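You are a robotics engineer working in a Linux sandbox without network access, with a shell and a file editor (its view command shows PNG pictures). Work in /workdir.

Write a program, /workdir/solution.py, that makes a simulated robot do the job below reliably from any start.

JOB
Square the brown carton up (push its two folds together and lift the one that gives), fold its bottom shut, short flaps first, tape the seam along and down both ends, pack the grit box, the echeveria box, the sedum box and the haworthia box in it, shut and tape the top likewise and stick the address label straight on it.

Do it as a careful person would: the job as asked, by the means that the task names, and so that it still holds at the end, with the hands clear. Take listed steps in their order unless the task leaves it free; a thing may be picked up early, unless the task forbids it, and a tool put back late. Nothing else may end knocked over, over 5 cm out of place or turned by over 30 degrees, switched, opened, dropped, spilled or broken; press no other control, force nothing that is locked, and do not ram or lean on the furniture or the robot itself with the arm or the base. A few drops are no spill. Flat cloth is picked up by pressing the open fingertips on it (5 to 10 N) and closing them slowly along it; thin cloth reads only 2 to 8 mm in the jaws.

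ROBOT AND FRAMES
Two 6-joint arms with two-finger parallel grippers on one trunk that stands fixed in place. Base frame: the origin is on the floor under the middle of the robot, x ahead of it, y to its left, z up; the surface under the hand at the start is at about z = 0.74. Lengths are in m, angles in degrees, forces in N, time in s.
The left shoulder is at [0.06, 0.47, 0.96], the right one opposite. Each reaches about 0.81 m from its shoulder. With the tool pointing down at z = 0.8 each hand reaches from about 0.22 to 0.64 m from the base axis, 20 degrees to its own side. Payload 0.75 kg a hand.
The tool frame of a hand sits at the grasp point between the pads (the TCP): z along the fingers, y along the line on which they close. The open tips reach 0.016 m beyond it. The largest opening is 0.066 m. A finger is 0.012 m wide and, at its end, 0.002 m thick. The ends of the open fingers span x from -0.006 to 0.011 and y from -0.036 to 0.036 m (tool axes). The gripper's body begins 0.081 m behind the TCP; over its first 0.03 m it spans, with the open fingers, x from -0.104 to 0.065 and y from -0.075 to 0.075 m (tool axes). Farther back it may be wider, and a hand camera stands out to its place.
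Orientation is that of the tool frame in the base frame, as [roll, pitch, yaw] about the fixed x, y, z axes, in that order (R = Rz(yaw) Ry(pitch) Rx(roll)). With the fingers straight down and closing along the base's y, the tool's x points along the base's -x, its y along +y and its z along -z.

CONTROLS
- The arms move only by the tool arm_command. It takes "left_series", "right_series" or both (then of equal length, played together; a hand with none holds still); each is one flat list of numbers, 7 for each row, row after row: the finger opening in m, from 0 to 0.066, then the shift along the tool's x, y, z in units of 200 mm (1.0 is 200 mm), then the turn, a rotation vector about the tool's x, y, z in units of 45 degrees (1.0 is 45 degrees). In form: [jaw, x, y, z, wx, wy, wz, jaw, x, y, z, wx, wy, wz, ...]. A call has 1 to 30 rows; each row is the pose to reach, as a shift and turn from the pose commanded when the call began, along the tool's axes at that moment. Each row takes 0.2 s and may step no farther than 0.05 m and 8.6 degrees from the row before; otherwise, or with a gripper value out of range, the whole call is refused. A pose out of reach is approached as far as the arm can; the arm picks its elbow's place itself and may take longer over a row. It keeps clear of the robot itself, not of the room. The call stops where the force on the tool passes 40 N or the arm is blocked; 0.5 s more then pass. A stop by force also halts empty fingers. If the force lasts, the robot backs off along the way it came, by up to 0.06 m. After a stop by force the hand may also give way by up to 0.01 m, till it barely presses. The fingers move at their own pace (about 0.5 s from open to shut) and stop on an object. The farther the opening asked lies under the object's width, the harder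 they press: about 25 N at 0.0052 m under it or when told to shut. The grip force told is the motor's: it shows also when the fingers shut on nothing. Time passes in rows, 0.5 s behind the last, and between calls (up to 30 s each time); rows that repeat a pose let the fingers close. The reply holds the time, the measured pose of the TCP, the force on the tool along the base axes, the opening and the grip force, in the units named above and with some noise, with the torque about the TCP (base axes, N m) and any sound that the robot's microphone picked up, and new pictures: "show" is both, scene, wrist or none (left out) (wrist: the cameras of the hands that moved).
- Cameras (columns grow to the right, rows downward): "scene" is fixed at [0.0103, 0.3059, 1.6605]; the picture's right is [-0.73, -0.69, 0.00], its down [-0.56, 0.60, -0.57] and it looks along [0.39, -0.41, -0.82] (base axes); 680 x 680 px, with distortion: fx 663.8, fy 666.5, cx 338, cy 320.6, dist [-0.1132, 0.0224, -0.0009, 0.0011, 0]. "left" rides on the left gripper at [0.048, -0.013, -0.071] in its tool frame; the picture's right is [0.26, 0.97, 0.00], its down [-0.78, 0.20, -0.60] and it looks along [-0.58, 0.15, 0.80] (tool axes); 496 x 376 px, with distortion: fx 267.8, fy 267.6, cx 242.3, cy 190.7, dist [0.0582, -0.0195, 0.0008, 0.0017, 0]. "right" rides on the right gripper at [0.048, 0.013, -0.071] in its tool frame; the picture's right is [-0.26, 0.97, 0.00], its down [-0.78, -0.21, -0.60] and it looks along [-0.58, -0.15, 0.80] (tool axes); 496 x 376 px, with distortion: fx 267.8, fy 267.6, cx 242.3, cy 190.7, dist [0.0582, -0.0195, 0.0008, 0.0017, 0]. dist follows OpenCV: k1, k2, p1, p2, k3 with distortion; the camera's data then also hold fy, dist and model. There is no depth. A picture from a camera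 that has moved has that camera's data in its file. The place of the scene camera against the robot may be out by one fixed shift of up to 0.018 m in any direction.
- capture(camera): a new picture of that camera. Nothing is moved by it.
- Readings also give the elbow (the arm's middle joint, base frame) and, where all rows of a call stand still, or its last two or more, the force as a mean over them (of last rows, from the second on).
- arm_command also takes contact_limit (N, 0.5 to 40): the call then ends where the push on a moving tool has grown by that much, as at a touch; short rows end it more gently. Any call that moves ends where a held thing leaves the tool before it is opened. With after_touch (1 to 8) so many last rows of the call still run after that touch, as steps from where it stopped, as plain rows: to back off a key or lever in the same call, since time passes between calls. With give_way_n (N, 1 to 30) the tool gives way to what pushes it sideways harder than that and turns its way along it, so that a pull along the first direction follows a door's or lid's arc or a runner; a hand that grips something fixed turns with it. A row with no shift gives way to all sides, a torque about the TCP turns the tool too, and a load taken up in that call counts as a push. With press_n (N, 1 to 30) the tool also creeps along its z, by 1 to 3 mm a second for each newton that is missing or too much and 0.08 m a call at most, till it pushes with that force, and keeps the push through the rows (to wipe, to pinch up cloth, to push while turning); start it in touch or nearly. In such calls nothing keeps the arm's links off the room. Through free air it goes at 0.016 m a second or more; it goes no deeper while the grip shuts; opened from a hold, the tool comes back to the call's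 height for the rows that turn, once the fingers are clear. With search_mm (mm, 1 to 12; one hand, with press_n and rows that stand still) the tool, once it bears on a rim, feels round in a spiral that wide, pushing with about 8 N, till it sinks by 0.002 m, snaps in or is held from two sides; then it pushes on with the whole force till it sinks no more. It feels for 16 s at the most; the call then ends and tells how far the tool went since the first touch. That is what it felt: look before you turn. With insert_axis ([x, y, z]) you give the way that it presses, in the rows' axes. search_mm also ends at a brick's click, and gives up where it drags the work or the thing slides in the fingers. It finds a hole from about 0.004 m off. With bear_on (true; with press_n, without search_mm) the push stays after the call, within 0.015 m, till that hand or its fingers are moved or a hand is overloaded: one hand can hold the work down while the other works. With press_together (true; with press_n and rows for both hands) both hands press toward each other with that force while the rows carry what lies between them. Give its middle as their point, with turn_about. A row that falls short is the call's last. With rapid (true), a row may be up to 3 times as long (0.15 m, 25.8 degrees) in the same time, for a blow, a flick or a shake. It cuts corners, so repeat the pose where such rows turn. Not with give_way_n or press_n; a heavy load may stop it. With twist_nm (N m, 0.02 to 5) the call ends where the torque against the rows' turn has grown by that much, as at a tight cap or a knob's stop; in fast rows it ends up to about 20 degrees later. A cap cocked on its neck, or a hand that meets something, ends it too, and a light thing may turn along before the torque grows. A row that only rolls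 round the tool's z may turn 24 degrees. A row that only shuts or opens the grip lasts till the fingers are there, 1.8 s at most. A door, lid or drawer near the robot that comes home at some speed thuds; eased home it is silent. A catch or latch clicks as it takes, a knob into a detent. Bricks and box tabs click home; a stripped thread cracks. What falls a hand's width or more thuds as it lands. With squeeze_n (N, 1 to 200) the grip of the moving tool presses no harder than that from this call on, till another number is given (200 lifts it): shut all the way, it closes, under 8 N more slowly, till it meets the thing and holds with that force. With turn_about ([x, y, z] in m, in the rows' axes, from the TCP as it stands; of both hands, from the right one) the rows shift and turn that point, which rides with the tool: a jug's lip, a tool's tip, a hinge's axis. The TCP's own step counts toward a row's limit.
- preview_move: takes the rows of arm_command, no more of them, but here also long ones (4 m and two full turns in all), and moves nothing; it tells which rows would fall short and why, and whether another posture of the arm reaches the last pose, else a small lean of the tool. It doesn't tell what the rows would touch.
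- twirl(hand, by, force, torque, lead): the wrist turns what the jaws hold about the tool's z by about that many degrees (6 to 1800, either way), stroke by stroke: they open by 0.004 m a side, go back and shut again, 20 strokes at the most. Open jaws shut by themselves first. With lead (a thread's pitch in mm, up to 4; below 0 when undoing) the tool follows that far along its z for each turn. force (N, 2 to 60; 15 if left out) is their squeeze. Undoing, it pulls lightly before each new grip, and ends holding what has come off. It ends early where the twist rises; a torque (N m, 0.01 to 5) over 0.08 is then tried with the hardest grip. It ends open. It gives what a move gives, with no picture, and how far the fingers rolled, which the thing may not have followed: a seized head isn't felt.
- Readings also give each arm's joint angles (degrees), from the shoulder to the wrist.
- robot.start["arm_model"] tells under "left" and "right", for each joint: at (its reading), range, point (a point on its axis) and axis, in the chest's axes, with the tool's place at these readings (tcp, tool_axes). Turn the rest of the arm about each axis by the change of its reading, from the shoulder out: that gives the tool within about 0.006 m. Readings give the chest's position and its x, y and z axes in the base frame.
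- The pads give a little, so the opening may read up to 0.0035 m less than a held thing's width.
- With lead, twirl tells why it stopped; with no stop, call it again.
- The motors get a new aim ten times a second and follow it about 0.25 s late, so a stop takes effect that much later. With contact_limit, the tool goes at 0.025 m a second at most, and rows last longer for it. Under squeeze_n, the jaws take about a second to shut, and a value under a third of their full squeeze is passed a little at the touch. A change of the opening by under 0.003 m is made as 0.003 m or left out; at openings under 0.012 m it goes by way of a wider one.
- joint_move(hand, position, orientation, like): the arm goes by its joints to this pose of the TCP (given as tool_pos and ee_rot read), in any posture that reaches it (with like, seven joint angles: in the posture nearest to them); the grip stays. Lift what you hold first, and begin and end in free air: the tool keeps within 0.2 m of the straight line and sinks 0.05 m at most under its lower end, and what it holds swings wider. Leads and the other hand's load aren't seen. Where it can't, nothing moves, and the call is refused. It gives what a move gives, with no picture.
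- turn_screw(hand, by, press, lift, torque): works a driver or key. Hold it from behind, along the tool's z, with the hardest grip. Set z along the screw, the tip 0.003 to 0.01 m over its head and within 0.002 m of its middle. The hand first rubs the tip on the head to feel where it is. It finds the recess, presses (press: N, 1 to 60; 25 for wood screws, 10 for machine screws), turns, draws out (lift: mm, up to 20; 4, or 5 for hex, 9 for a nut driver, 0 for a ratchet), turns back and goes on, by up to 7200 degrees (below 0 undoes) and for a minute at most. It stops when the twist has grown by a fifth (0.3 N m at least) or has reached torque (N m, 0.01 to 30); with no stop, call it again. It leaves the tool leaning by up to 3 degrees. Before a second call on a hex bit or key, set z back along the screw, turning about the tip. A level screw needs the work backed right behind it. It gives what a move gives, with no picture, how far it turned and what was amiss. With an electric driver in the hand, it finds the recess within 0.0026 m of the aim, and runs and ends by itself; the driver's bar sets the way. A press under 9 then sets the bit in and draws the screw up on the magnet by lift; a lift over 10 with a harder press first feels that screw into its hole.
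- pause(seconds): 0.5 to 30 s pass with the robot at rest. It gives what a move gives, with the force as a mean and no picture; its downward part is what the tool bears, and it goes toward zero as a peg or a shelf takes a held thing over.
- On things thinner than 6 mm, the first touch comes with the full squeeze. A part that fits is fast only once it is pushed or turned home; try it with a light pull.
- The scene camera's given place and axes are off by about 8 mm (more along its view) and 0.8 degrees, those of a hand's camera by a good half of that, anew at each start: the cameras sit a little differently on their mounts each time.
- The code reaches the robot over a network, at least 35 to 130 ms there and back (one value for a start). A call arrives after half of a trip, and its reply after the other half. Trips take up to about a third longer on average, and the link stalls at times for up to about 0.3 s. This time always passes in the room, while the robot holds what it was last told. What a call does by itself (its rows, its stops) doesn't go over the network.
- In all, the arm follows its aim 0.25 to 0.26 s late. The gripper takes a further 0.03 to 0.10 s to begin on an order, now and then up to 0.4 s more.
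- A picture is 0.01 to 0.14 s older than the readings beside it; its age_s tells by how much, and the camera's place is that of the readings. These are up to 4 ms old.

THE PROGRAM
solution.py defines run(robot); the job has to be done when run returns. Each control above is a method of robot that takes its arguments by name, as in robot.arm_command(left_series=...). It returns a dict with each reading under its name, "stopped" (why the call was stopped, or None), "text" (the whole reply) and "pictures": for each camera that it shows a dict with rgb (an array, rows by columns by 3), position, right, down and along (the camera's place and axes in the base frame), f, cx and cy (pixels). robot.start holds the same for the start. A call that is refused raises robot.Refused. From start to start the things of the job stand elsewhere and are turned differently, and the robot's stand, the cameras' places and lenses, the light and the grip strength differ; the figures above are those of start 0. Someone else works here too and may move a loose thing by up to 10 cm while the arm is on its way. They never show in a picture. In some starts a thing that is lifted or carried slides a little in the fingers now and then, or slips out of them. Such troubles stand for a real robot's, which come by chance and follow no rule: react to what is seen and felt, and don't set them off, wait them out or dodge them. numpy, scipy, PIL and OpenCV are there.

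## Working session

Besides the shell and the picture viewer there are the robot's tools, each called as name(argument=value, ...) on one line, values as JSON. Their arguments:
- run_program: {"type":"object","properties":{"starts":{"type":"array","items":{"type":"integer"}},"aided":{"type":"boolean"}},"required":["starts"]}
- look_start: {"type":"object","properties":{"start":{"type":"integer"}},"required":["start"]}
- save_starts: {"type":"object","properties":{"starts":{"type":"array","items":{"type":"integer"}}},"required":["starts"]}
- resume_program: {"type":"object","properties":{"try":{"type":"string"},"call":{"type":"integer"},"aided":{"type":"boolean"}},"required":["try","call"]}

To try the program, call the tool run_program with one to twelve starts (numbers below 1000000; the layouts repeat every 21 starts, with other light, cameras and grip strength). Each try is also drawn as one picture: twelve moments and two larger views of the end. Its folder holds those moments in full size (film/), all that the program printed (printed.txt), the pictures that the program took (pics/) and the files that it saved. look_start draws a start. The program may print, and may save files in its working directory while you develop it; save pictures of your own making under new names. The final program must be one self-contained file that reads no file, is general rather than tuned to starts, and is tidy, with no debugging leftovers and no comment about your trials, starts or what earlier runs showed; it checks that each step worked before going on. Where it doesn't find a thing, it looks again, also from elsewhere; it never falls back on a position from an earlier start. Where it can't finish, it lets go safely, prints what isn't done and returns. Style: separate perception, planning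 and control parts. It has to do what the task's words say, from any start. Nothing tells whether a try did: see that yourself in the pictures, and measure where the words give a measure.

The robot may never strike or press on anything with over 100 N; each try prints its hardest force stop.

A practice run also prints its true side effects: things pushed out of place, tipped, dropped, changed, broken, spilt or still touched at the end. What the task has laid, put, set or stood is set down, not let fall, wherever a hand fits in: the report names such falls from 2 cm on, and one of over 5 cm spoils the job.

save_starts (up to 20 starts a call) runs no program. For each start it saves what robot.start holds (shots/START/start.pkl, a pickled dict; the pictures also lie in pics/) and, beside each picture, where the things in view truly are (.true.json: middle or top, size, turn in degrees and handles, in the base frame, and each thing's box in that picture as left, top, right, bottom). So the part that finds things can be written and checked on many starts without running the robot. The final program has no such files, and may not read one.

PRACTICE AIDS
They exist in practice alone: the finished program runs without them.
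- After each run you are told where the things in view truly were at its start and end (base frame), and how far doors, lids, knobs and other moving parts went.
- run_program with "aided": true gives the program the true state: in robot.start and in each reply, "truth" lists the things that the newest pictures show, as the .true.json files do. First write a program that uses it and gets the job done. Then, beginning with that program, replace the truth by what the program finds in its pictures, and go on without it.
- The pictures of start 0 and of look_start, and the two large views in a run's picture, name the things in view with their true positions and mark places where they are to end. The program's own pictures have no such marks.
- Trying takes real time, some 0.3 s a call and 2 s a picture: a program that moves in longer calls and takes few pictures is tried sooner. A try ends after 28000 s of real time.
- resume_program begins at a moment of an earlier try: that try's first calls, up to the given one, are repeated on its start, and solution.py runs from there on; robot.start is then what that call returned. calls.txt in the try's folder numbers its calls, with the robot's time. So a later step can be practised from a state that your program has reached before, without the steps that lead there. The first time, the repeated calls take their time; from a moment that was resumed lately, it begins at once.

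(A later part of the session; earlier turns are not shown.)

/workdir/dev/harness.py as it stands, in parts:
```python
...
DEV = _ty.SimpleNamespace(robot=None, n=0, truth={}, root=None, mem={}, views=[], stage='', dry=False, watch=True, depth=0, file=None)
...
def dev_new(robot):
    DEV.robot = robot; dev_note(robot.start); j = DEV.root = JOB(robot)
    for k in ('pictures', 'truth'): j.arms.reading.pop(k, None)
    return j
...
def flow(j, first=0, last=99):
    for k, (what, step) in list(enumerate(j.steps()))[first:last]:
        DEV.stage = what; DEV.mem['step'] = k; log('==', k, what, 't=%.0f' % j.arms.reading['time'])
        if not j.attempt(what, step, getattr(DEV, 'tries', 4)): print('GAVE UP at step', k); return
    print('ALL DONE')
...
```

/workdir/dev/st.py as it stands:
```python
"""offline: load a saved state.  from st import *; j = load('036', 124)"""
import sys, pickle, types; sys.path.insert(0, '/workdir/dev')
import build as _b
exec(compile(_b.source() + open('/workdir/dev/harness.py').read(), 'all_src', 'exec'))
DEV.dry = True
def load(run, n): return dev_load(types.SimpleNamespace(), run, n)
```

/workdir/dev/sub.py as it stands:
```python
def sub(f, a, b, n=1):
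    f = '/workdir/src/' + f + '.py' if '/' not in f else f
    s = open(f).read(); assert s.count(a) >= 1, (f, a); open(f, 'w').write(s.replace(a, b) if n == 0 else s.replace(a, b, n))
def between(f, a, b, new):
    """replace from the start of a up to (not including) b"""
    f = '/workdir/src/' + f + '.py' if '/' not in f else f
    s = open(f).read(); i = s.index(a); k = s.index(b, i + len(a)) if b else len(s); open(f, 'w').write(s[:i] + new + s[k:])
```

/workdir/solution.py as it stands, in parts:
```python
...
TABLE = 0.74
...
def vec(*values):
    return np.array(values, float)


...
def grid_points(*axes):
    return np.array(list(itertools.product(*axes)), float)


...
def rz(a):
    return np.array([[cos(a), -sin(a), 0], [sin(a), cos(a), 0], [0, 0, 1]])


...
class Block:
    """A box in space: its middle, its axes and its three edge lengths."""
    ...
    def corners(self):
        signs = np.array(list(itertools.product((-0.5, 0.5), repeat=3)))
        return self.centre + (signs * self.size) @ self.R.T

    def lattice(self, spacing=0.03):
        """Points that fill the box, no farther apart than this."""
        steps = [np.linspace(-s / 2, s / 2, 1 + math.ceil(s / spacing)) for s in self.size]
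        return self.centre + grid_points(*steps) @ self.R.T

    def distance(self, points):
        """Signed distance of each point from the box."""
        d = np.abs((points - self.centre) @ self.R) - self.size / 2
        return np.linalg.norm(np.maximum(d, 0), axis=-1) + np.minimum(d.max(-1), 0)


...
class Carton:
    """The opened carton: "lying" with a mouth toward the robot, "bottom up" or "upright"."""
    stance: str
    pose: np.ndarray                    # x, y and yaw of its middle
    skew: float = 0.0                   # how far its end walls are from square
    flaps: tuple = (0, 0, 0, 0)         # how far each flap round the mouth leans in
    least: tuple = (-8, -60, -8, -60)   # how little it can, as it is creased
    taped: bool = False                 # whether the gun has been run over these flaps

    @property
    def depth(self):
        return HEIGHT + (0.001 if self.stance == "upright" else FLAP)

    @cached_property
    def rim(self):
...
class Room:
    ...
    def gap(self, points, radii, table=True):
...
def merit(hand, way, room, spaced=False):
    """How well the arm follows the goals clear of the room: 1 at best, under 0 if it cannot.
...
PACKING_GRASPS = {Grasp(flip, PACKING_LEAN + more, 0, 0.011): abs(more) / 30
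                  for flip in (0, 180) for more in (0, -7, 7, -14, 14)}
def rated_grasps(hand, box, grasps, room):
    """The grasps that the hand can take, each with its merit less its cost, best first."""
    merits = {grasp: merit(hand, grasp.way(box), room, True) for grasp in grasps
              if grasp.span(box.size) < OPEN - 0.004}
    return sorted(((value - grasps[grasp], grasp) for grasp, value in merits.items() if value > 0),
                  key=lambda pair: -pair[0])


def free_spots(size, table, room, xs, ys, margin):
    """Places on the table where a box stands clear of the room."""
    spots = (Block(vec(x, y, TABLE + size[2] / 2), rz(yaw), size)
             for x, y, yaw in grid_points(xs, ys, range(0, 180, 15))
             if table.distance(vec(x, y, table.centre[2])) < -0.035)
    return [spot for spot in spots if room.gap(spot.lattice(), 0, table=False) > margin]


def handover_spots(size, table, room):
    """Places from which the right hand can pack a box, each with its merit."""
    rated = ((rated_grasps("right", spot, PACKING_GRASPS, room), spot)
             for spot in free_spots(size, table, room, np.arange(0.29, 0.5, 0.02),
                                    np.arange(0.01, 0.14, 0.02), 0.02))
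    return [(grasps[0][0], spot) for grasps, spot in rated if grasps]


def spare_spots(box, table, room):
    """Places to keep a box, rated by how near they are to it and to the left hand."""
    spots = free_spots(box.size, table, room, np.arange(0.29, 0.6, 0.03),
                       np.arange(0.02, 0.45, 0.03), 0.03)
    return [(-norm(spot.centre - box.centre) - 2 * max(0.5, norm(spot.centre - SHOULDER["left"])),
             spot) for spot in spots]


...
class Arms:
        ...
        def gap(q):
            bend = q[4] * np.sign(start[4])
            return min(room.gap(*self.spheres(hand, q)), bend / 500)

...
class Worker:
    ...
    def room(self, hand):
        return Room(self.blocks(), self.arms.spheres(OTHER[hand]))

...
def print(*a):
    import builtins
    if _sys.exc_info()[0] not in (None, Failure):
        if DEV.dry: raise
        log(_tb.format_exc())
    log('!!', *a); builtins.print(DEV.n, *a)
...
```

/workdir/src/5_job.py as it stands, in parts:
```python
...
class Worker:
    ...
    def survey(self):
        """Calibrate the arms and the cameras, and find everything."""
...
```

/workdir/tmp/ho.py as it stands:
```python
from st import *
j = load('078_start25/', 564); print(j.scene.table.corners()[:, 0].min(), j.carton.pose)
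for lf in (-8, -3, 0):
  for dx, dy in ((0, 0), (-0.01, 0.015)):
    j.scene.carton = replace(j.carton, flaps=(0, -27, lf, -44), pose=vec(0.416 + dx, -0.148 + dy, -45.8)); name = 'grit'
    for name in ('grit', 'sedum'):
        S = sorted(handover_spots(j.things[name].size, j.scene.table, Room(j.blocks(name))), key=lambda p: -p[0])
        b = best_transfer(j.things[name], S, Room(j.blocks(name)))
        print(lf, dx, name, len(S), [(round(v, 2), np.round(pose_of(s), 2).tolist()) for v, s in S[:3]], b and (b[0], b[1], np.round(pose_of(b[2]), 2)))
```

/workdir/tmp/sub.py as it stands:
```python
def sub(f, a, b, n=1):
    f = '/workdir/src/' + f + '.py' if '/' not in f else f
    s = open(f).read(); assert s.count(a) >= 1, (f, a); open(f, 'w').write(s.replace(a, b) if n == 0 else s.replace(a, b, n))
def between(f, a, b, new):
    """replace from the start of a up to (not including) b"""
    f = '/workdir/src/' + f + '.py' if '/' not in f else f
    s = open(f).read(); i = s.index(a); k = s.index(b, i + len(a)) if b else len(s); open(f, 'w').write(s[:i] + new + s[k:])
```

```bash
cd /workdir; ./py - <<'E'
from sub import *
between('3c_boxes', 'def free_spots(', 'def spare_spots(', '''def free_spots(size, table, room, xs, ys, margin):
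    """Places on the table where a box stands clear of the room."""
    spots = (Block(vec(x, y, TABLE + size[2] / 2), rz(yaw), size)
             for x, y, yaw in grid_points(xs, ys, range(0, 180, 15))
             if table.distance(vec(x, y, table.centre[2])) < -0.005 - margin)
    return [spot for spot in spots if room.gap(spot.lattice(), 0, table=False) > margin]


def handover_spots(size, table, room):
    """Places from which the right hand can pack a box, each with its merit."""
    nearest = max(0.29, table.corners()[:, 0].min() + 0.03)
    rated = ((rated_grasps("right", spot, PACKING_GRASPS, room), spot)
             for spot in free_spots(size, table, room, np.arange(nearest, 0.5, 0.02),
                                    np.arange(0.01, 0.14, 0.02), 0.02))
    return [(grasps[0][0], spot) for grasps, spot in rated if grasps]


''')
sub('2b_things', '(-8, -60, -8, -60)', '(-3, -60, -3, -60)')
E
./py tmp/ho.py | cut -c1-150; python3 dev/build.py; wc -l solution.py; cat dev/build.py; python3 -m pyflakes solution.py 2>/dev/null; cat > tmp/unused.py <<'E'
import ast, re, collections
s = open('/workdir/solution.py').read(); t = ast.parse(s)
names = set()
for n in ast.walk(t):
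    if isinstance(n, (ast.FunctionDef, ast.ClassDef)): names.add(n.name)
for n in t.body:
    if isinstance(n, ast.Assign):
        for x in ast.walk(n):
            if isinstance(x, ast.Name) and isinstance(x.ctx, ast.Store): names.add(x.id)
    if isinstance(n, (ast.Import, ast.ImportFrom)): names |= {(a.asname or a.name) for a in n.names}
use = collections.Counter()
for n in ast.walk(t):
    if isinstance(n, ast.Name) and isinstance(n.ctx, ast.Load): use[n.id] += 1
    if isinstance(n, ast.Attribute): use[n.attr] += 1
print('unused', [n for n in sorted(names) if not use[n] and not n.startswith('__')])
for f in ast.walk(t):
    if isinstance(f, ast.FunctionDef):
        loads = {x.id for x in ast.walk(f) if isinstance(x, ast.Name) and isinstance(x.ctx, ast.Load)}
        stores = {x.id for x in ast.walk(f) if isinstance(x, ast.Name) and isinstance(x.ctx, ast.Store)} | {a.arg for a in f.args.args}
        if stores - loads - {'_', 'self'}: print(f.name, stores - loads - {'_', 'self'})
print('longest', max(map(len, s.split('\n'))))
E
python3 tmp/unused.py
```

```text
564 0.33999999999999997 [  0.4155  -0.1483 -45.75  ]
564 -8 0 grit 20 [(0.28, [0.37, 0.07, 30.0]), (0.21, [0.37, 0.07, 15.0]), (0.21, [0.37, 0.05, 0.0])] ('left', Grasp(turn=0, lean=0, tilt=0, offset=np.
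564 -8 0 sedum 18 [(0.25, [0.37, 0.07, 15.0]), (0.24, [0.37, 0.05, 0.0]), (0.24, [0.37, 0.07, 30.0])] ('left', Grasp(turn=0, lean=0, tilt=0, offset=np
564 -8 -0.01 grit 9 [(0.03, [0.37, 0.09, 30.0]), (-0.17, [0.37, 0.07, 15.0]), (-0.24, [0.37, 0.11, 45.0])] ('left', Grasp(turn=0, lean=-10, tilt=0, of
564 -8 -0.01 sedum 9 [(-0.02, [0.37, 0.09, 30.0]), (-0.19, [0.37, 0.07, 15.0]), (-0.28, [0.37, 0.11, 45.0])] ('left', Grasp(turn=0, lean=-10, tilt=0, 
564 -3 0 grit 23 [(0.43, [0.37, 0.07, 30.0]), (0.39, [0.37, 0.09, 45.0]), (0.27, [0.37, 0.05, 15.0])] ('left', Grasp(turn=0, lean=0, tilt=0, offset=np
564 -3 0 sedum 21 [(0.53, [0.37, 0.07, 30.0]), (0.43, [0.37, 0.09, 45.0]), (0.25, [0.37, 0.07, 15.0])] ('left', Grasp(turn=0, lean=0, tilt=0, offset=n
564 -3 -0.01 grit 9 [(0.13, [0.37, 0.09, 30.0]), (0.02, [0.37, 0.07, 15.0]), (-0.09, [0.37, 0.11, 45.0])] ('left', Grasp(turn=0, lean=-10, tilt=0, off
564 -3 -0.01 sedum 11 [(0.17, [0.37, 0.09, 30.0]), (0.08, [0.37, 0.05, 15.0]), (0.04, [0.37, 0.07, 15.0])] ('left', Grasp(turn=0, lean=-10, tilt=0, of
564 0 0 grit 23 [(0.43, [0.37, 0.07, 30.0]), (0.39, [0.37, 0.09, 45.0]), (0.27, [0.37, 0.05, 15.0])] ('left', Grasp(turn=0, lean=0, tilt=0, offset=np.
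564 0 0 sedum 23 [(0.53, [0.37, 0.07, 30.0]), (0.43, [0.37, 0.09, 45.0]), (0.27, [0.37, 0.05, 15.0])] ('left', Grasp(turn=0, lean=0, tilt=0, offset=np
564 0 -0.01 grit 8 [(0.13, [0.37, 0.09, 30.0]), (0.05, [0.37, 0.07, 15.0]), (-0.09, [0.37, 0.11, 45.0])] ('left', Grasp(turn=180, lean=0, tilt=0, offs
564 0 -0.01 sedum 10 [(0.17, [0.37, 0.09, 30.0]), (0.08, [0.37, 0.05, 15.0]), (0.07, [0.37, 0.07, 15.0])] ('left', Grasp(turn=180, lean=0, tilt=0, off
2786 solution.py
import glob, sys
def source(): return '\n\n'.join(open(f).read().rstrip('\n') + '\n' for f in sorted(glob.glob('/workdir/src/*.py')))
if __name__ == '__main__':
    text = source()
    for extra in sys.argv[1:]: text += '\n\n' + open(extra).read()
    open('/workdir/solution.py', 'w').write(text); compile(text, 'solution.py', 'exec')
unused ['run']
longest 109
```

run_program(starts=[46,54,42,43,51,52,49,50])

```text
start 46: the program ran to its end; ended at 1254 s after 846 calls; force stops 0; side effects: none; picture: runs/079_start46/film.png
truly, at the start (base frame, m): brown carton middle [0.508, -0.158, 0.742], turned -107.0 degrees; grit box middle [0.435, 0.209, 0.756], turned -75.0 degrees; brown carton inside top [0.468, -0.146, 0.818], turned -107.0 degrees; echeveria box middle [0.396, 0.076, 0.76], turned -23.0 degrees; sedum box middle [0.498, 0.057, 0.76], turned 88.0 degrees; haworthia box middle [0.548, 0.278, 0.76], turned 41.0 degrees; address label middle [0.611, 0.143, 0.815], turned -92.0 degrees; brown carton front bottom flap middle [0.425, -0.133, 0.742], turned to 0.0 degrees (shut 90.0, open 0.0); brown carton left bottom flap middle [0.439, -0.101, 0.748], turned to 0.0 degrees (shut 90.0, open 0.0); brown carton back bottom flap middle [0.382, -0.277, 0.751], turned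 to 0.0 degrees (shut 90.0, open 0.0); brown carton right bottom flap middle [0.376, -0.311, 0.744], turned to -0.0 degrees (shut 90.0, open 0.0); brown carton left wall middle [0.518, -0.124, 0.748], turned to 2.0 degrees (shut 90.0, open 0.0); brown carton back wall middle [0.465, -0.301, 0.751], turned to 178.0 degrees (shut 90.0, open 0.0); brown carton left top flap middle [0.597, -0.148, 0.748], turned to 0.0 degrees (shut 90.0, open 0.0); brown carton front top flap middle [0.591, -0.183, 0.742], turned to 0.0 degrees (shut 90.0, open 0.0); brown carton back top flap middle [0.548, -0.326, 0.751], turned to 0.0 degrees (shut 90.0, open 0.0)
truly, at the end (base frame, m): brown carton middle [0.478, -0.104, 0.79], turned -44.0 degrees; address label middle [0.448, -0.131, 0.84], turned -134.0 degrees; red tape gun middle [0.554, -0.524, 0.769], turned -1.0 degrees; brown carton back top flap middle [0.394, -0.183, 0.838], turned to 90.3 degrees (shut 90.0, open 0.0); brown carton right top flap middle [0.477, -0.208, 0.834], turned to 90.0 degrees (shut 90.0, open 0.0); brown carton back wall middle [0.367, -0.211, 0.79], turned to 88.0 degrees (shut 90.0, open 0.0); brown carton right wall middle [0.503, -0.236, 0.79], turned to 92.0 degrees (shut 90.0, open 0.0)
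truly, parts that move: brown carton front bottom flap turns from 90 (shut) to 0 (open) degrees: 0 at the start, -0.7 to 90.3 on the way, 90.1 at the end; brown carton left bottom flap turns from 90 (shut) to 0 (open) degrees: 0 at the start, 0 to 131.1 on the way, 89.7 at the end; brown carton back bottom flap turns from 90 (shut) to 0 (open) degrees: 0 at the start, -1.9 to 90.3 on the way, 90 at the end; brown carton right bottom flap turns from 90 (shut) to 0 (open) degrees: -0 at the start, -0 to 126.5 on the way, 89.7 at the end; brown carton left wall turns from 90 (shut) to 0 (open) degrees: 2 at the start, 2 to 135 on the way, 92 at the end; brown carton back wall turns from 90 (shut) to 0 (open) degrees: 178 at the start, 45 to 178 on the way, 88 at the end; brown carton left top flap turns from 90 (shut) to 0 (open) degrees: 0 at the start, 0 to 126.9 on the way, 90 at the end; brown carton front top flap turns from 90 (shut) to 0 (open) degrees: 0 at the start, -38.6 to 90.3 on the way, 90.3 at the end
The job is done.

start 54: the program ran to its end; ended at 866 s after 800 calls; force stops 0; side effects: none; picture: runs/079_start54/film.png
truly, at the start (base frame, m): brown carton middle [0.49, -0.172, 0.742], turned -99.0 degrees; grit box middle [0.367, 0.151, 0.756], turned -27.0 degrees; brown carton inside top [0.449, -0.165, 0.818], turned -99.0 degrees; echeveria box middle [0.391, 0.046, 0.76], turned 121.0 degrees; sedum box middle [0.481, 0.239, 0.76], turned -19.0 degrees; haworthia box middle [0.533, 0.013, 0.76], turned 23.0 degrees; address label middle [0.629, 0.142, 0.815], turned -68.0 degrees; brown carton left bottom flap middle [0.415, -0.123, 0.748], turned to 0.0 degrees (shut 90.0, open 0.0); brown carton front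 bottom flap middle [0.405, -0.157, 0.742], turned to 0.0 degrees (shut 90.0, open 0.0); brown carton back bottom flap middle [0.381, -0.305, 0.751], turned to 0.0 degrees (shut 90.0, open 0.0); brown carton left wall middle [0.496, -0.137, 0.748], turned to 2.0 degrees (shut 90.0, open 0.0); brown carton right bottom flap middle [0.379, -0.341, 0.744], turned to -0.0 degrees (shut 90.0, open 0.0); brown carton back wall middle [0.466, -0.319, 0.751], turned to 178.0 degrees (shut 90.0, open 0.0); brown carton left top flap middle [0.578, -0.15, 0.748], turned to 0.0 degrees (shut 90.0, open 0.0); brown carton right wall middle [0.46, -0.354, 0.744], turned to 2.0 degrees (shut 90.0, open 0.0); label feeder middle [0.66, 0.155, 0.777], turned -68.0 degrees
truly, at the end (base frame, m): brown carton middle [0.49, -0.172, 0.742], turned -99.0 degrees; grit box middle [0.364, 0.155, 0.756], turned -27.0 degrees; brown carton inside top [0.449, -0.165, 0.818], turned -99.0 degrees; echeveria box middle [0.384, 0.049, 0.76], turned 111.0 degrees; sedum box middle [0.481, 0.239, 0.76], turned -19.0 degrees; haworthia box middle [0.533, 0.013, 0.76], turned 23.0 degrees; address label middle [0.629, 0.142, 0.815], turned -68.0 degrees; brown carton right bottom flap middle [0.379, -0.341, 0.744], turned to -0.0 degrees (shut 90.0, open 0.0); brown carton right wall middle [0.46, -0.354, 0.744], turned to 2.0 degrees (shut 90.0, open 0.0); brown carton back bottom flap middle [0.381, -0.305, 0.751], turned to 0.0 degrees (shut 90.0, open 0.0); brown carton back wall middle [0.466, -0.319, 0.751], turned to 178.0 degrees (shut 90.0, open 0.0); brown carton right top flap middle [0.542, -0.368, 0.744], turned to -0.0 degrees (shut 90.0, open 0.0); red tape gun middle [0.591,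 -0.587, 0.769], turned 18.0 degrees; brown carton back top flap middle [0.551, -0.334, 0.751], turned to 0.0 degrees (shut 90.0, open 0.0)
truly, parts that move: brown carton left bottom flap turns from 90 (shut) to 0 (open) degrees: 0 at the start, 0 to 0 on the way, 0 at the end; brown carton front bottom flap turns from 90 (shut) to 0 (open) degrees: 0 at the start, 0 to 0 on the way, 0 at the end; brown carton back bottom flap turns from 90 (shut) to 0 (open) degrees: 0 at the start, 0 to 0 on the way, 0 at the end; brown carton left wall turns from 90 (shut) to 0 (open) degrees: 2 at the start, 2 to 2 on the way, 2 at the end; brown carton right bottom flap turns from 90 (shut) to 0 (open) degrees: -0 at the start, -0 to -0 on the way, -0 at the end; brown carton back wall turns from 90 (shut) to 0 (open) degrees: 178 at the start, 178 to 178 on the way, 178 at the end; brown carton left top flap turns from 90 (shut) to 0 (open) degrees: 0 at the start, 0 to 0 on the way, 0 at the end; brown carton right wall turns from 90 (shut) to 0 (open) degrees: 2 at the start, 2 to 2 on the way, 2 at the end
Could not find the things: the label cannot be found.
Could not find the things: the label cannot be found.
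Could not square the carton up: the echeveria box does not go down to its place.
Could not square the carton up: the echeveria box does not go down to its place.
Could not square the carton up: the echeveria box does not go down to its place.
Could not square the carton up: the echeveria box does not go down to its place.
Not done: square the carton up; stand it bottom up; fold the short bottom flaps; shut and tape the bottom; turn the carton over; spread the top flaps; pack the grit box; pack the echeveria box; pack the sedum box; pack the haworthia box; see where the carton stands; fold the short top flaps; shut and tape the top; stick the label on; take the hands away.

start 42: the program ran to its end; ended at 1381 s after 908 calls; force stops 0; side effects: none; picture: runs/079_start42/film.png
truly, at the start (base frame, m): brown carton middle [0.417, -0.146, 0.742], turned -58.0 degrees; grit box middle [0.447, 0.252, 0.756], turned 59.0 degrees; brown carton inside top [0.381, -0.168, 0.818], turned -58.0 degrees; echeveria box middle [0.401, 0.087, 0.76], turned -27.0 degrees; sedum box middle [0.332, 0.283, 0.76], turned 104.0 degrees; haworthia box middle [0.531, 0.116, 0.76], turned -84.0 degrees; address label middle [0.637, 0.081, 0.815], turned -108.0 degrees; brown carton left bottom flap middle [0.328, -0.159, 0.748], turned to 0.0 degrees (shut 90.0, open 0.0); brown carton front bottom flap middle [0.344, -0.191, 0.742], turned to 0.0 degrees (shut 90.0, open 0.0); brown carton left wall middle [0.399, -0.116, 0.748], turned to 2.0 degrees (shut 90.0, open 0.0); brown carton left top flap middle [0.469, -0.072, 0.748], turned to 0.0 degrees (shut 90.0, open 0.0); brown carton front top flap middle [0.491, -0.1, 0.742], turned to 0.0 degrees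 (shut 90.0, open 0.0); brown carton back bottom flap middle [0.422, -0.318, 0.751], turned to 0.0 degrees (shut 90.0, open 0.0); brown carton back wall middle [0.496, -0.273, 0.751], turned to 178.0 degrees (shut 90.0, open 0.0); brown carton back top flap middle [0.569, -0.228, 0.751], turned to 0.0 degrees (shut 90.0, open 0.0)
truly, at the end (base frame, m): brown carton middle [0.467, -0.103, 0.79], turned -46.0 degrees; address label middle [0.433, -0.128, 0.841], turned -136.0 degrees; red tape gun middle [0.549, -0.517, 0.769], turned 24.0 degrees; brown carton right top flap middle [0.461, -0.206, 0.834], turned to 89.9 degrees (shut 90.0, open 0.0); brown carton back top flap middle [0.38, -0.179, 0.838], turned to 90.2 degrees (shut 90.0, open 0.0); brown carton back wall middle [0.352, -0.205, 0.79], turned to 87.9 degrees (shut 90.0, open 0.0); brown carton right wall middle [0.487, -0.235, 0.79], turned to 92.1 degrees (shut 90.0, open 0.0)
truly, parts that move: brown carton left bottom flap turns from 90 (shut) to 0 (open) degrees: 0 at the start, 0 to 131.7 on the way, 89.7 at the end; brown carton front bottom flap turns from 90 (shut) to 0 (open) degrees: 0 at the start, -0.7 to 90.3 on the way, 90 at the end; brown carton left wall turns from 90 (shut) to 0 (open) degrees: 2 at the start, 2 to 135 on the way, 92.1 at the end; brown carton left top flap turns from 90 (shut) to 0 (open) degrees: 0 at the start, 0 to 126.9 on the way, 89.9 at the end; brown carton front top flap turns from 90 (shut) to 0 (open) degrees: 0 at the start, -43.5 to 90.2 on the way, 90.1 at the end; brown carton back bottom flap turns from 90 (shut) to 0 (open) degrees: 0 at the start, -1.1 to 90.3 on the way, 90 at the end; brown carton back wall turns from 90 (shut) to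 0 (open) degrees: 178 at the start, 45 to 178 on the way, 87.9 at the end; brown carton back top flap turns from 90 (shut) to 0 (open) degrees: 0 at the start, -72.3 to 90.3 on the way, 90.2 at the end
The job is done.

start 43: the program ran to its end; ended at 1319 s after 875 calls; force stops 0; side effects: none; picture: runs/079_start43/film.png
truly, at the start (base frame, m): brown carton middle [0.404, -0.047, 0.742], turned -82.0 degrees; grit box middle [0.575, 0.207, 0.756], turned -11.0 degrees; brown carton inside top [0.362, -0.053, 0.818], turned -82.0 degrees; echeveria box middle [0.364, 0.138, 0.76], turned 8.0 degrees; sedum box middle [0.445, 0.259, 0.76], turned -9.0 degrees; haworthia box middle [0.516, 0.12, 0.76], turned -7.0 degrees; address label middle [0.642, 0.065, 0.815], turned -70.0 degrees; brown carton left bottom flap middle [0.317, -0.024, 0.748], turned to 0.0 degrees (shut 90.0, open 0.0); brown carton front bottom flap middle [0.319, -0.059, 0.742], turned to 0.0 degrees (shut 90.0, open 0.0); brown carton left wall middle [0.399, -0.012, 0.748], turned to 2.0 degrees (shut 90.0, open 0.0); brown carton back bottom flap middle [0.34, -0.207, 0.751], turned to 0.0 degrees (shut 90.0, open 0.0); brown carton back wall middle [0.425, -0.195, 0.751], turned to 178.0 degrees (shut 90.0, open 0.0); brown carton left top flap middle [0.481, 0.0, 0.748], turned to 0.0 degrees (shut 90.0, open 0.0); brown carton front top flap middle [0.489, -0.034, 0.742], turned to 0.0 degrees (shut 90.0, open 0.0); brown carton right bottom flap middle [0.349, -0.242, 0.744], turned to -0.0 degrees (shut 90.0, open 0.0); brown carton right wall middle [0.43, -0.23, 0.744], turned to 2.0 degrees (shut 90.0, open 0.0)
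truly, at the end (base frame, m): brown carton middle [0.468, -0.115, 0.79], turned -45.0 degrees; address label middle [0.438, -0.145, 0.84], turned -136.0 degrees; brown carton back top flap middle [0.383, -0.193, 0.838], turned to 90.2 degrees (shut 90.0, open 0.0); brown carton right top flap middle [0.466, -0.219, 0.834], turned to 89.9 degrees (shut 90.0, open 0.0); brown carton back wall middle [0.356, -0.221, 0.79], turned to 87.9 degrees (shut 90.0, open 0.0); brown carton right wall middle [0.492, -0.247, 0.79], turned to 92.1 degrees (shut 90.0, open 0.0); red tape gun middle [0.588, -0.491, 0.769], turned 4.0 degrees; brown carton front top flap middle [0.442, -0.143, 0.838], turned to 90.0 degrees (shut 90.0, open 0.0)
truly, parts that move: brown carton left bottom flap turns from 90 (shut) to 0 (open) degrees: 0 at the start, 0 to 128.3 on the way, 89.7 at the end; brown carton front bottom flap turns from 90 (shut) to 0 (open) degrees: 0 at the start, -0.9 to 90.3 on the way, 90 at the end; brown carton left wall turns from 90 (shut) to 0 (open) degrees: 2 at the start, 2 to 135 on the way, 92.1 at the end; brown carton back bottom flap turns from 90 (shut) to 0 (open) degrees: 0 at the start, -0.6 to 90.3 on the way, 90 at the end; brown carton back wall turns from 90 (shut) to 0 (open) degrees: 178 at the start, 45 to 178 on the way, 87.9 at the end; brown carton left top flap turns from 90 (shut) to 0 (open) degrees: 0 at the start, 0 to 126.9 on the way, 89.9 at the end; brown carton front top flap turns from 90 (shut) to 0 (open) degrees: 0 at the start, -40 to 90 on the way, 90 at the end; brown carton right bottom flap turns from 90 (shut) to 0 (open) degrees: -0 at the start, -0 to 124.8 on the way, 89.7 at the end
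The job is done.

start 51: the program ran to its end; ended at 1214 s after 799 calls; force stops 0; side effects: none; picture: runs/079_start51/film.png
truly, at the start (base frame, m): grit box middle [0.593, 0.194, 0.756], turned 179.0 degrees; brown carton inside top [0.474, -0.144, 0.818], turned -85.0 degrees; echeveria box middle [0.419, 0.085, 0.76], turned 107.0 degrees; sedum box middle [0.444, 0.263, 0.76], turned 156.0 degrees; haworthia box middle [0.52, 0.104, 0.76], turned 40.0 degrees; address label middle [0.622, 0.072, 0.815], turned -100.0 degrees; brown carton left bottom flap middle [0.431, -0.112, 0.748], turned to 0.0 degrees (shut 90.0, open 0.0); brown carton front bottom flap middle [0.43, -0.147, 0.742], turned to 0.0 degrees (shut 90.0, open 0.0); brown carton left wall middle [0.513, -0.105, 0.748], turned to 2.0 degrees (shut 90.0, open 0.0); brown carton back bottom flap middle [0.443, -0.297, 0.751], turned to 0.0 degrees (shut 90.0, open 0.0); brown carton right bottom flap middle [0.45, -0.331, 0.744], turned to -0.0 degrees (shut 90.0, open 0.0); brown carton back wall middle [0.529, -0.289, 0.751], turned to 178.0 degrees (shut 90.0, open 0.0); brown carton left top flap middle [0.595, -0.098, 0.748], turned to 0.0 degrees (shut 90.0, open 0.0); brown carton front top flap middle [0.602, -0.132, 0.742], turned to 0.0 degrees (shut 90.0, open 0.0); brown carton right wall middle [0.532, -0.324, 0.744], turned to 2.0 degrees (shut 90.0, open 0.0); brown carton back top flap middle [0.615, -0.282, 0.751], turned to 0.0 degrees (shut 90.0, open 0.0)
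truly, at the end (base frame, m): brown carton middle [0.47, -0.106, 0.79], turned -45.0 degrees; address label middle [0.438, -0.134, 0.84], turned -136.0 degrees; red tape gun middle [0.528, -0.515, 0.769], turned 2.0 degrees; brown carton right top flap middle [0.466, -0.21, 0.834], turned to 90.0 degrees (shut 90.0, open 0.0); brown carton back top flap middle [0.384, -0.183, 0.838], turned to 90.2 degrees (shut 90.0, open 0.0); brown carton back wall middle [0.357, -0.21, 0.79], turned to 87.9 degrees (shut 90.0, open 0.0); brown carton right wall middle [0.492, -0.238, 0.79], turned to 92.1 degrees (shut 90.0, open 0.0)
truly, parts that move: brown carton left bottom flap turns from 90 (shut) to 0 (open) degrees: 0 at the start, 0 to 129.3 on the way, 89.7 at the end; brown carton front bottom flap turns from 90 (shut) to 0 (open) degrees: 0 at the start, -1.4 to 90.3 on the way, 90 at the end; brown carton left wall turns from 90 (shut) to 0 (open) degrees: 2 at the start, 2 to 135 on the way, 92.1 at the end; brown carton back bottom flap turns from 90 (shut) to 0 (open) degrees: 0 at the start, -2.3 to 90.3 on the way, 90 at the end; brown carton right bottom flap turns from 90 (shut) to 0 (open) degrees: -0 at the start, -0 to 132 on the way, 89.7 at the end; brown carton back wall turns from 90 (shut) to 0 (open) degrees: 178 at the start, 45 to 178 on the way, 87.9 at the end; brown carton left top flap turns from 90 (shut) to 0 (open) degrees: 0 at the start, 0 to 126.9 on the way, 90 at the end; brown carton front top flap turns from 90 (shut) to 0 (open) degrees: 0 at the start, -39.9 to 90.3 on the way, 90.3 at the end
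The job is done.

start 52: the program ran to its end; ended at 1239 s after 820 calls; force stops 0; side effects: none; picture: runs/079_start52/film.png
truly, at the start (base frame, m): brown carton middle [0.44, -0.105, 0.742], turned -76.0 degrees; grit box middle [0.581, 0.244, 0.756], turned -111.0 degrees; brown carton inside top [0.399, -0.115, 0.818], turned -76.0 degrees; echeveria box middle [0.383, 0.095, 0.76], turned -169.0 degrees; sedum box middle [0.444, 0.252, 0.76], turned 82.0 degrees; haworthia box middle [0.525, 0.133, 0.76], turned 48.0 degrees; address label middle [0.667, 0.105, 0.815], turned -87.0 degrees; brown carton left bottom flap middle [0.352, -0.09, 0.748], turned to 0.0 degrees (shut 90.0, open 0.0); brown carton front bottom flap middle [0.356, -0.125, 0.742], turned to 0.0 degrees (shut 90.0, open 0.0); brown carton left wall middle [0.432, -0.071, 0.748], turned to 2.0 degrees (shut 90.0, open 0.0); brown carton back bottom flap middle [0.393, -0.271, 0.751], turned to 0.0 degrees (shut 90.0, open 0.0); brown carton left top flap middle [0.512, -0.051, 0.748], turned to 0.0 degrees (shut 90.0, open 0.0); label feeder middle [0.7, 0.107, 0.777], turned -87.0 degrees; brown carton front top flap middle [0.524, -0.084, 0.742], turned to 0.0 degrees (shut 90.0, open 0.0); brown carton back wall middle [0.476, -0.25, 0.751], turned to 178.0 degrees (shut 90.0, open 0.0); brown carton right bottom flap middle [0.405, -0.304, 0.744], turned to -0.0 degrees (shut 90.0, open 0.0)
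truly, at the end (base frame, m): brown carton middle [0.47, -0.099, 0.79], turned -45.0 degrees; address label middle [0.436, -0.125, 0.84], turned -135.0 degrees; brown carton right top flap middle [0.468, -0.202, 0.834], turned to 90.0 degrees (shut 90.0, open 0.0); brown carton back top flap middle [0.385, -0.177, 0.838], turned to 90.2 degrees (shut 90.0, open 0.0); brown carton back wall middle [0.358, -0.204, 0.79], turned to 87.9 degrees (shut 90.0, open 0.0); brown carton right wall middle [0.494, -0.23, 0.79], turned to 92.1 degrees (shut 90.0, open 0.0); red tape gun middle [0.61, -0.533, 0.769], turned -2.0 degrees
truly, parts that move: brown carton left bottom flap turns from 90 (shut) to 0 (open) degrees: 0 at the start, 0 to 133.6 on the way, 89.7 at the end; brown carton front bottom flap turns from 90 (shut) to 0 (open) degrees: 0 at the start, -1.3 to 90.3 on the way, 90 at the end; brown carton left wall turns from 90 (shut) to 0 (open) degrees: 2 at the start, 2 to 135 on the way, 92.1 at the end; brown carton back bottom flap turns from 90 (shut) to 0 (open) degrees: 0 at the start, -2.6 to 90.3 on the way, 90 at the end; brown carton left top flap turns from 90 (shut) to 0 (open) degrees: 0 at the start, 0 to 127 on the way, 90 at the end; brown carton front top flap turns from 90 (shut) to 0 (open) degrees: 0 at the start, -51.3 to 90.3 on the way, 90.3 at the end; brown carton back wall turns from 90 (shut) to 0 (open) degrees: 178 at the start, 45 to 178 on the way, 87.9 at the end; brown carton right bottom flap turns from 90 (shut) to 0 (open) degrees: -0 at the start, -0 to 133.7 on the way, 89.7 at the end
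Could not shut and tape the bottom: a move was stopped: stopped in row 6 (right hand): the held thing left the tool; the commanded pose is now the measured one.
While backing out, the tape gun has left the hand.
The job is done.

start 49: the program ran to its end; ended at 1402 s after 894 calls; force stops 0; side effects: none; picture: runs/079_start49/film.png
truly, at the start (base frame, m): brown carton middle [0.496, -0.142, 0.742], turned -78.0 degrees; grit box middle [0.356, 0.29, 0.756], turned -163.0 degrees; brown carton inside top [0.455, -0.151, 0.818], turned -78.0 degrees; echeveria box middle [0.535, 0.042, 0.76], turned -109.0 degrees; sedum box middle [0.389, 0.097, 0.76], turned -68.0 degrees; haworthia box middle [0.464, 0.235, 0.76], turned 21.0 degrees; address label middle [0.627, 0.104, 0.815], turned -83.0 degrees; brown carton left bottom flap middle [0.408, -0.125, 0.748], turned to 0.0 degrees (shut 90.0, open 0.0); brown carton front bottom flap middle [0.411, -0.16, 0.742], turned to 0.0 degrees (shut 90.0, open 0.0); brown carton left wall middle [0.488, -0.107, 0.748], turned to 2.0 degrees (shut 90.0, open 0.0); brown carton left top flap middle [0.569, -0.09, 0.748], turned to 0.0 degrees (shut 90.0, open 0.0); brown carton back bottom flap middle [0.444, -0.307, 0.751], turned to 0.0 degrees (shut 90.0, open 0.0); brown carton front top flap middle [0.58, -0.123, 0.742], turned to 0.0 degrees (shut 90.0, open 0.0); brown carton back wall middle [0.528, -0.288, 0.751], turned to 178.0 degrees (shut 90.0, open 0.0); brown carton right bottom flap middle [0.455, -0.34, 0.744], turned to -0.0 degrees (shut 90.0, open 0.0); brown carton right wall middle [0.536, -0.323, 0.744], turned to 2.0 degrees (shut 90.0, open 0.0)
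truly, at the end (base frame, m): brown carton middle [0.46, -0.115, 0.79], turned -45.0 degrees; address label middle [0.427, -0.143, 0.84], turned -136.0 degrees; brown carton back top flap middle [0.374, -0.193, 0.838], turned to 90.2 degrees (shut 90.0, open 0.0); brown carton right top flap middle [0.457, -0.218, 0.834], turned to 90.0 degrees (shut 90.0, open 0.0); red tape gun middle [0.561, -0.476, 0.769], turned 16.0 degrees; brown carton back wall middle [0.347, -0.22, 0.79], turned to 87.8 degrees (shut 90.0, open 0.0); brown carton right wall middle [0.482, -0.246, 0.79], turned to 92.2 degrees (shut 90.0, open 0.0)
truly, parts that move: brown carton left bottom flap turns from 90 (shut) to 0 (open) degrees: 0 at the start, 0 to 135.7 on the way, 89.7 at the end; brown carton front bottom flap turns from 90 (shut) to 0 (open) degrees: 0 at the start, -1.6 to 90.3 on the way, 90 at the end; brown carton left wall turns from 90 (shut) to 0 (open) degrees: 2 at the start, 2 to 135 on the way, 92.2 at the end; brown carton left top flap turns from 90 (shut) to 0 (open) degrees: 0 at the start, 0 to 127 on the way, 90 at the end; brown carton back bottom flap turns from 90 (shut) to 0 (open) degrees: 0 at the start, -2.5 to 90.3 on the way, 90 at the end; brown carton front top flap turns from 90 (shut) to 0 (open) degrees: 0 at the start, -40.6 to 90.3 on the way, 90.3 at the end; brown carton back wall turns from 90 (shut) to 0 (open) degrees: 178 at the start, 45 to 178 on the way, 87.8 at the end; brown carton right bottom flap turns from 90 (shut) to 0 (open) degrees: -0 at the start, -0 to 129.9 on the way, 89.7 at the end
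The job is done.

start 50: the program ran to its end; ended at 1321 s after 873 calls; force stops 0; side effects: none; picture: runs/079_start50/film.png
truly, at the start (base frame, m): brown carton middle [0.48, -0.105, 0.742], turned -90.0 degrees; grit box middle [0.548, 0.219, 0.756], turned 83.0 degrees; brown carton inside top [0.438, -0.105, 0.818], turned -90.0 degrees; echeveria box middle [0.349, 0.087, 0.76], turned -48.0 degrees; sedum box middle [0.379, 0.201, 0.76], turned -173.0 degrees; haworthia box middle [0.478, 0.089, 0.76], turned -103.0 degrees; address label middle [0.628, 0.12, 0.815], turned -90.0 degrees; brown carton left bottom flap middle [0.398, -0.07, 0.748], turned to 0.0 degrees (shut 90.0, open 0.0); brown carton front bottom flap middle [0.394, -0.105, 0.742], turned to 0.0 degrees (shut 90.0, open 0.0); brown carton left wall middle [0.48, -0.07, 0.748], turned to 2.0 degrees (shut 90.0, open 0.0); brown carton back bottom flap middle [0.394, -0.255, 0.751], turned to 0.0 degrees (shut 90.0, open 0.0); brown carton right bottom flap middle [0.397, -0.29, 0.744], turned to -0.0 degrees (shut 90.0, open 0.0); brown carton back wall middle [0.48, -0.255, 0.751], turned to 178.0 degrees (shut 90.0, open 0.0); brown carton left top flap middle [0.562, -0.07, 0.748], turned to 0.0 degrees (shut 90.0, open 0.0); brown carton front top flap middle [0.566, -0.105, 0.742], turned to 0.0 degrees (shut 90.0, open 0.0); brown carton right wall middle [0.48, -0.29, 0.744], turned to 2.0 degrees (shut 90.0, open 0.0)
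truly, at the end (base frame, m): brown carton middle [0.467, -0.111, 0.79], turned -43.0 degrees; address label middle [0.435, -0.14, 0.84], turned -133.0 degrees; red tape gun middle [0.535, -0.512, 0.769], turned 11.0 degrees; brown carton back top flap middle [0.384, -0.192, 0.838], turned to 90.2 degrees (shut 90.0, open 0.0); brown carton right top flap middle [0.467, -0.215, 0.834], turned to 90.0 degrees (shut 90.0, open 0.0); brown carton back wall middle [0.358, -0.22, 0.79], turned to 87.9 degrees (shut 90.0, open 0.0); brown carton right wall middle [0.494, -0.242, 0.79], turned to 92.1 degrees (shut 90.0, open 0.0); brown carton front top flap middle [0.441, -0.139, 0.838], turned to 90.3 degrees (shut 90.0, open 0.0)
truly, parts that move: brown carton left bottom flap turns from 90 (shut) to 0 (open) degrees: 0 at the start, 0 to 132.9 on the way, 89.7 at the end; brown carton front bottom flap turns from 90 (shut) to 0 (open) degrees: 0 at the start, -1 to 90.3 on the way, 90 at the end; brown carton left wall turns from 90 (shut) to 0 (open) degrees: 2 at the start, 2 to 135 on the way, 92.1 at the end; brown carton back bottom flap turns from 90 (shut) to 0 (open) degrees: 0 at the start, -2.3 to 90.3 on the way, 90 at the end; brown carton right bottom flap turns from 90 (shut) to 0 (open) degrees: -0 at the start, -0.1 to 129.7 on the way, 89.7 at the end; brown carton back wall turns from 90 (shut) to 0 (open) degrees: 178 at the start, 45 to 178 on the way, 87.9 at the end; brown carton left top flap turns from 90 (shut) to 0 (open) degrees: 0 at the start, 0 to 127 on the way, 90 at the end; brown carton front top flap turns from 90 (shut) to 0 (open) degrees: 0 at the start, -41.1 to 90.3 on the way, 90.3 at the end
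Could not pack the haworthia box: a move was stopped: stopped in row 5 (left hand): the held thing left the tool; the commanded pose is now the measured one.
The job is done.
```

```bash
cd /workdir; cp solution.py old/solution_079.py; cp -r src old/src_079; ls runs/079_start54 runs/079_start54/film | head -40; ls runs/079_start54/pics | wc -l; head -70 runs/079_start54/calls.txt | cut -c1-120; cat runs/079_start54/pics/010_*.json | head -40
```

```text
runs/079_start54:
calls.txt
film
film.png
pics
printed.txt
solution.py

runs/079_start54/film:
00_0s.png
01_91s.png
02_205s.png
03_315s.png
04_450s.png
05_504s.png
06_535s.png
07_565s.png
08_601s.png
09_749s.png
10_802s.png
11_866s.png
394
1 1.2 s joint_move
2 2.3 s joint_move
3 3.5 s joint_move
4 4.7 s joint_move
5 5.8 s joint_move
6 7.0 s joint_move
7 8.2 s joint_move
8 9.4 s joint_move
9 10.5 s joint_move
10 11.6 s pause
11 11.7 s capture
12 11.8 s capture
13 13.9 s joint_move
14 15.0 s pause
15 15.1 s capture
16 15.3 s capture
17 17.1 s joint_move
18 18.1 s pause
19 18.3 s capture
20 18.4 s capture
21 19.7 s joint_move
22 21.0 s joint_move
23 22.1 s pause
24 22.1 s capture
25 22.2 s capture
26 23.5 s joint_move
27 24.7 s joint_move
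28 25.8 s pause
29 25.9 s capture
30 25.9 s capture
31 27.3 s joint_move
32 28.6 s joint_move
33 29.7 s pause
34 29.8 s capture
35 29.9 s capture
36 31.2 s joint_move
37 32.5 s joint_move
38 33.9 s joint_move
39 35.2 s joint_move
40 36.5 s joint_move
41 37.8 s joint_move
42 38.9 s pause
43 38.9 s capture
44 39.0 s capture
45 40.9 s joint_move
46 42.7 s joint_move
47 44.5 s joint_move
48 45.6 s pause
49 45.7 s capture
50 45.8 s capture
51 47.1 s joint_move
52 48.5 s joint_move
53 49.8 s joint_move
54 51.1 s joint_move
55 52.5 s joint_move
56 53.5 s pause
57 53.6 s capture
58 53.7 s capture
59 54.9 s joint_move
60 56.1 s joint_move
61 57.3 s joint_move
62 58.4 s joint_move
63 59.6 s joint_move
64 60.8 s joint_move
65 62.1 s joint_move
66 63.3 s joint_move
67 64.6 s joint_move
68 65.8 s joint_move
69 66.9 s pause
70 66.9 s capturecat: 'runs/079_start54/pics/010_*.json': No such file or directory
```

View /workdir/runs/079_start54/film.png

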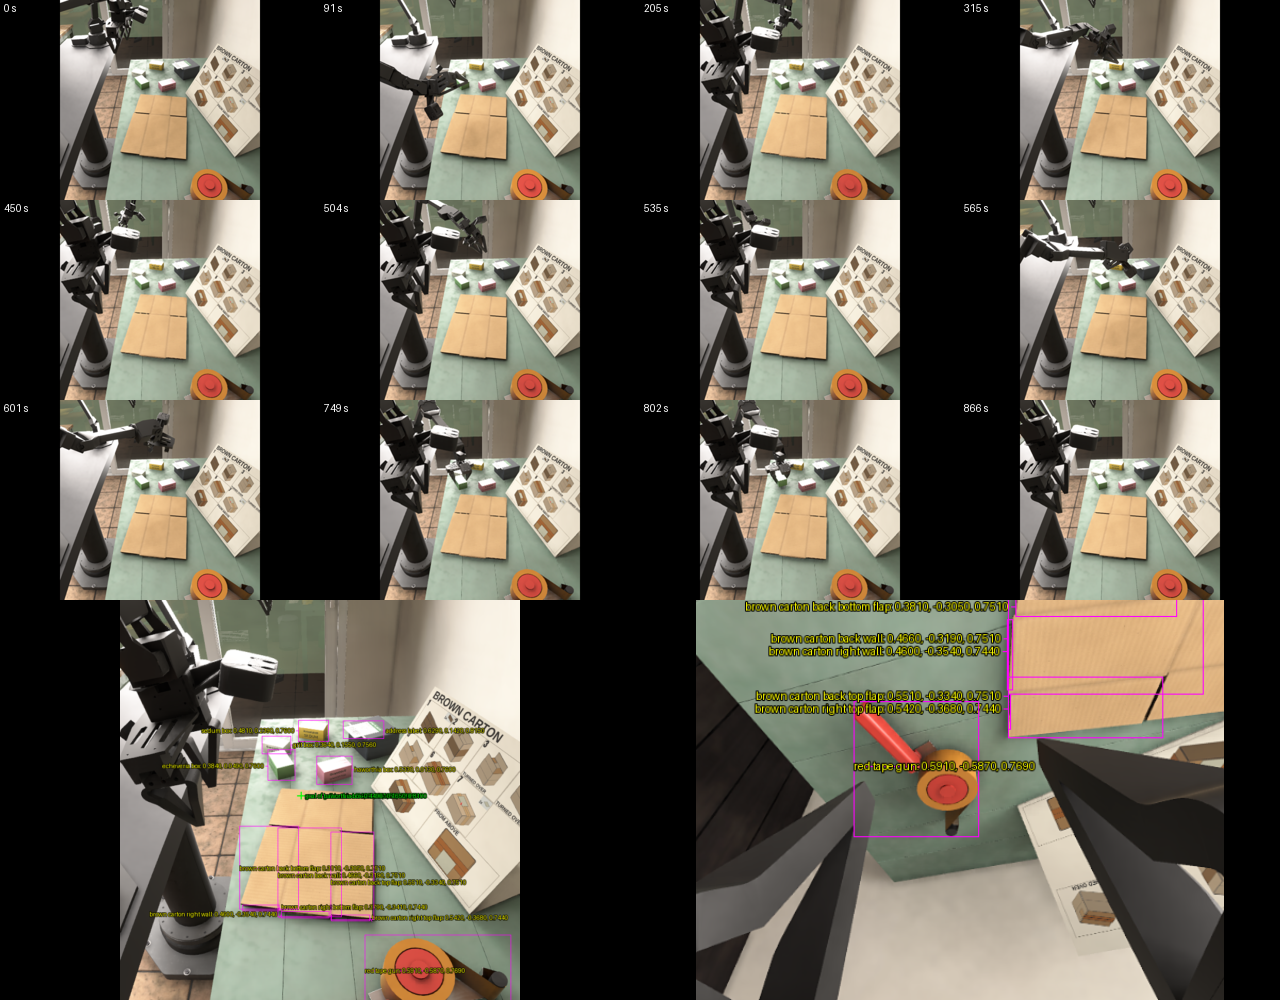

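```bash
cd /workdir
cat > tmp/e.py <<'E'
def trial(robot):
    DEV.tries = 1
    flow(dev_new(robot), 0, 1)
E
./go 19 2; ls runs/079_start54/pics | head -5; cat runs/079_start54/pics/$(ls runs/079_start54/pics | grep json | head -3 | tail -1) | head -c 600
```

```text
154 end at call 154 real 1 s
dry run ok, calls up to 154
000_left.json
000_left.png
000_right.json
000_right.png
000_scene.json
{"position": [0.4634, -0.8149, 1.3395], "right": [0.9991, -0.042, 0.0], "down": [-0.0257, -0.6102, -0.7919], "along": [0.0333, 0.7912, -0.6107], "f": 611.1, "cx": 338.0, "cy": 320.6, "fy": 613.7, "dist": [-0.1132, 0.0224, -0.0009, 0.0011, 0], "model": "radial", "age_s": 0.07}
```

run_program(starts=[54], aided=true)

```text
start 54: the program ran to its end; ended at 239 s after 239 calls; force stops 0; side effects: none; picture: runs/080_start54/film.png
truly, at the start (base frame, m): brown carton middle [0.49, -0.172, 0.742], turned -99.0 degrees; grit box middle [0.367, 0.151, 0.756], turned -27.0 degrees; brown carton inside top [0.449, -0.165, 0.818], turned -99.0 degrees; echeveria box middle [0.391, 0.046, 0.76], turned 121.0 degrees; sedum box middle [0.481, 0.239, 0.76], turned -19.0 degrees; haworthia box middle [0.533, 0.013, 0.76], turned 23.0 degrees; address label middle [0.629, 0.142, 0.815], turned -68.0 degrees; brown carton left bottom flap middle [0.415, -0.123, 0.748], turned to 0.0 degrees (shut 90.0, open 0.0); brown carton front bottom flap middle [0.405, -0.157, 0.742], turned to 0.0 degrees (shut 90.0, open 0.0); brown carton back bottom flap middle [0.381, -0.305, 0.751], turned to 0.0 degrees (shut 90.0, open 0.0); brown carton left wall middle [0.496, -0.137, 0.748], turned to 2.0 degrees (shut 90.0, open 0.0); brown carton right bottom flap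 middle [0.379, -0.341, 0.744], turned to -0.0 degrees (shut 90.0, open 0.0); brown carton back wall middle [0.466, -0.319, 0.751], turned to 178.0 degrees (shut 90.0, open 0.0); brown carton left top flap middle [0.578, -0.15, 0.748], turned to 0.0 degrees (shut 90.0, open 0.0); brown carton right wall middle [0.46, -0.354, 0.744], turned to 2.0 degrees (shut 90.0, open 0.0); label feeder middle [0.66, 0.155, 0.777], turned -68.0 degrees
truly, at the end (base frame, m): grit box middle [0.367, 0.151, 0.756], turned -27.0 degrees; brown carton inside top [0.449, -0.165, 0.818], turned -99.0 degrees; echeveria box middle [0.391, 0.046, 0.76], turned 121.0 degrees; sedum box middle [0.481, 0.239, 0.76], turned -19.0 degrees; haworthia box middle [0.533, 0.013, 0.76], turned 23.0 degrees; address label middle [0.629, 0.142, 0.815], turned -68.0 degrees; brown carton right bottom flap middle [0.379, -0.341, 0.744], turned to -0.0 degrees (shut 90.0, open 0.0); brown carton right wall middle [0.46, -0.354, 0.744], turned to 2.0 degrees (shut 90.0, open 0.0); brown carton back bottom flap middle [0.381, -0.305, 0.751], turned to 0.0 degrees (shut 90.0, open 0.0); brown carton back wall middle [0.466, -0.319, 0.751], turned to 178.0 degrees (shut 90.0, open 0.0); brown carton right top flap middle [0.542, -0.368, 0.744], turned to -0.0 degrees (shut 90.0, open 0.0); red tape gun middle [0.591, -0.587, 0.769], turned 18.0 degrees; brown carton back top flap middle [0.551, -0.334, 0.751], turned to 0.0 degrees (shut 90.0, open 0.0)
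truly, parts that move: brown carton left bottom flap turns from 90 (shut) to 0 (open) degrees: 0 at the start, 0 to 0 on the way, 0 at the end; brown carton front bottom flap turns from 90 (shut) to 0 (open) degrees: 0 at the start, 0 to 0 on the way, 0 at the end; brown carton back bottom flap turns from 90 (shut) to 0 (open) degrees: 0 at the start, 0 to 0 on the way, 0 at the end; brown carton left wall turns from 90 (shut) to 0 (open) degrees: 2 at the start, 2 to 2 on the way, 2 at the end; brown carton right bottom flap turns from 90 (shut) to 0 (open) degrees: -0 at the start, -0 to -0 on the way, -0 at the end; brown carton back wall turns from 90 (shut) to 0 (open) degrees: 178 at the start, 178 to 178 on the way, 178 at the end; brown carton left top flap turns from 90 (shut) to 0 (open) degrees: 0 at the start, 0 to 0 on the way, 0 at the end; brown carton right wall turns from 90 (shut) to 0 (open) degrees: 2 at the start, 2 to 2 on the way, 2 at the end
239 Could not find the things: the label cannot be found.
239 GAVE UP at step 0
239 end at call 239 real 241 s
```

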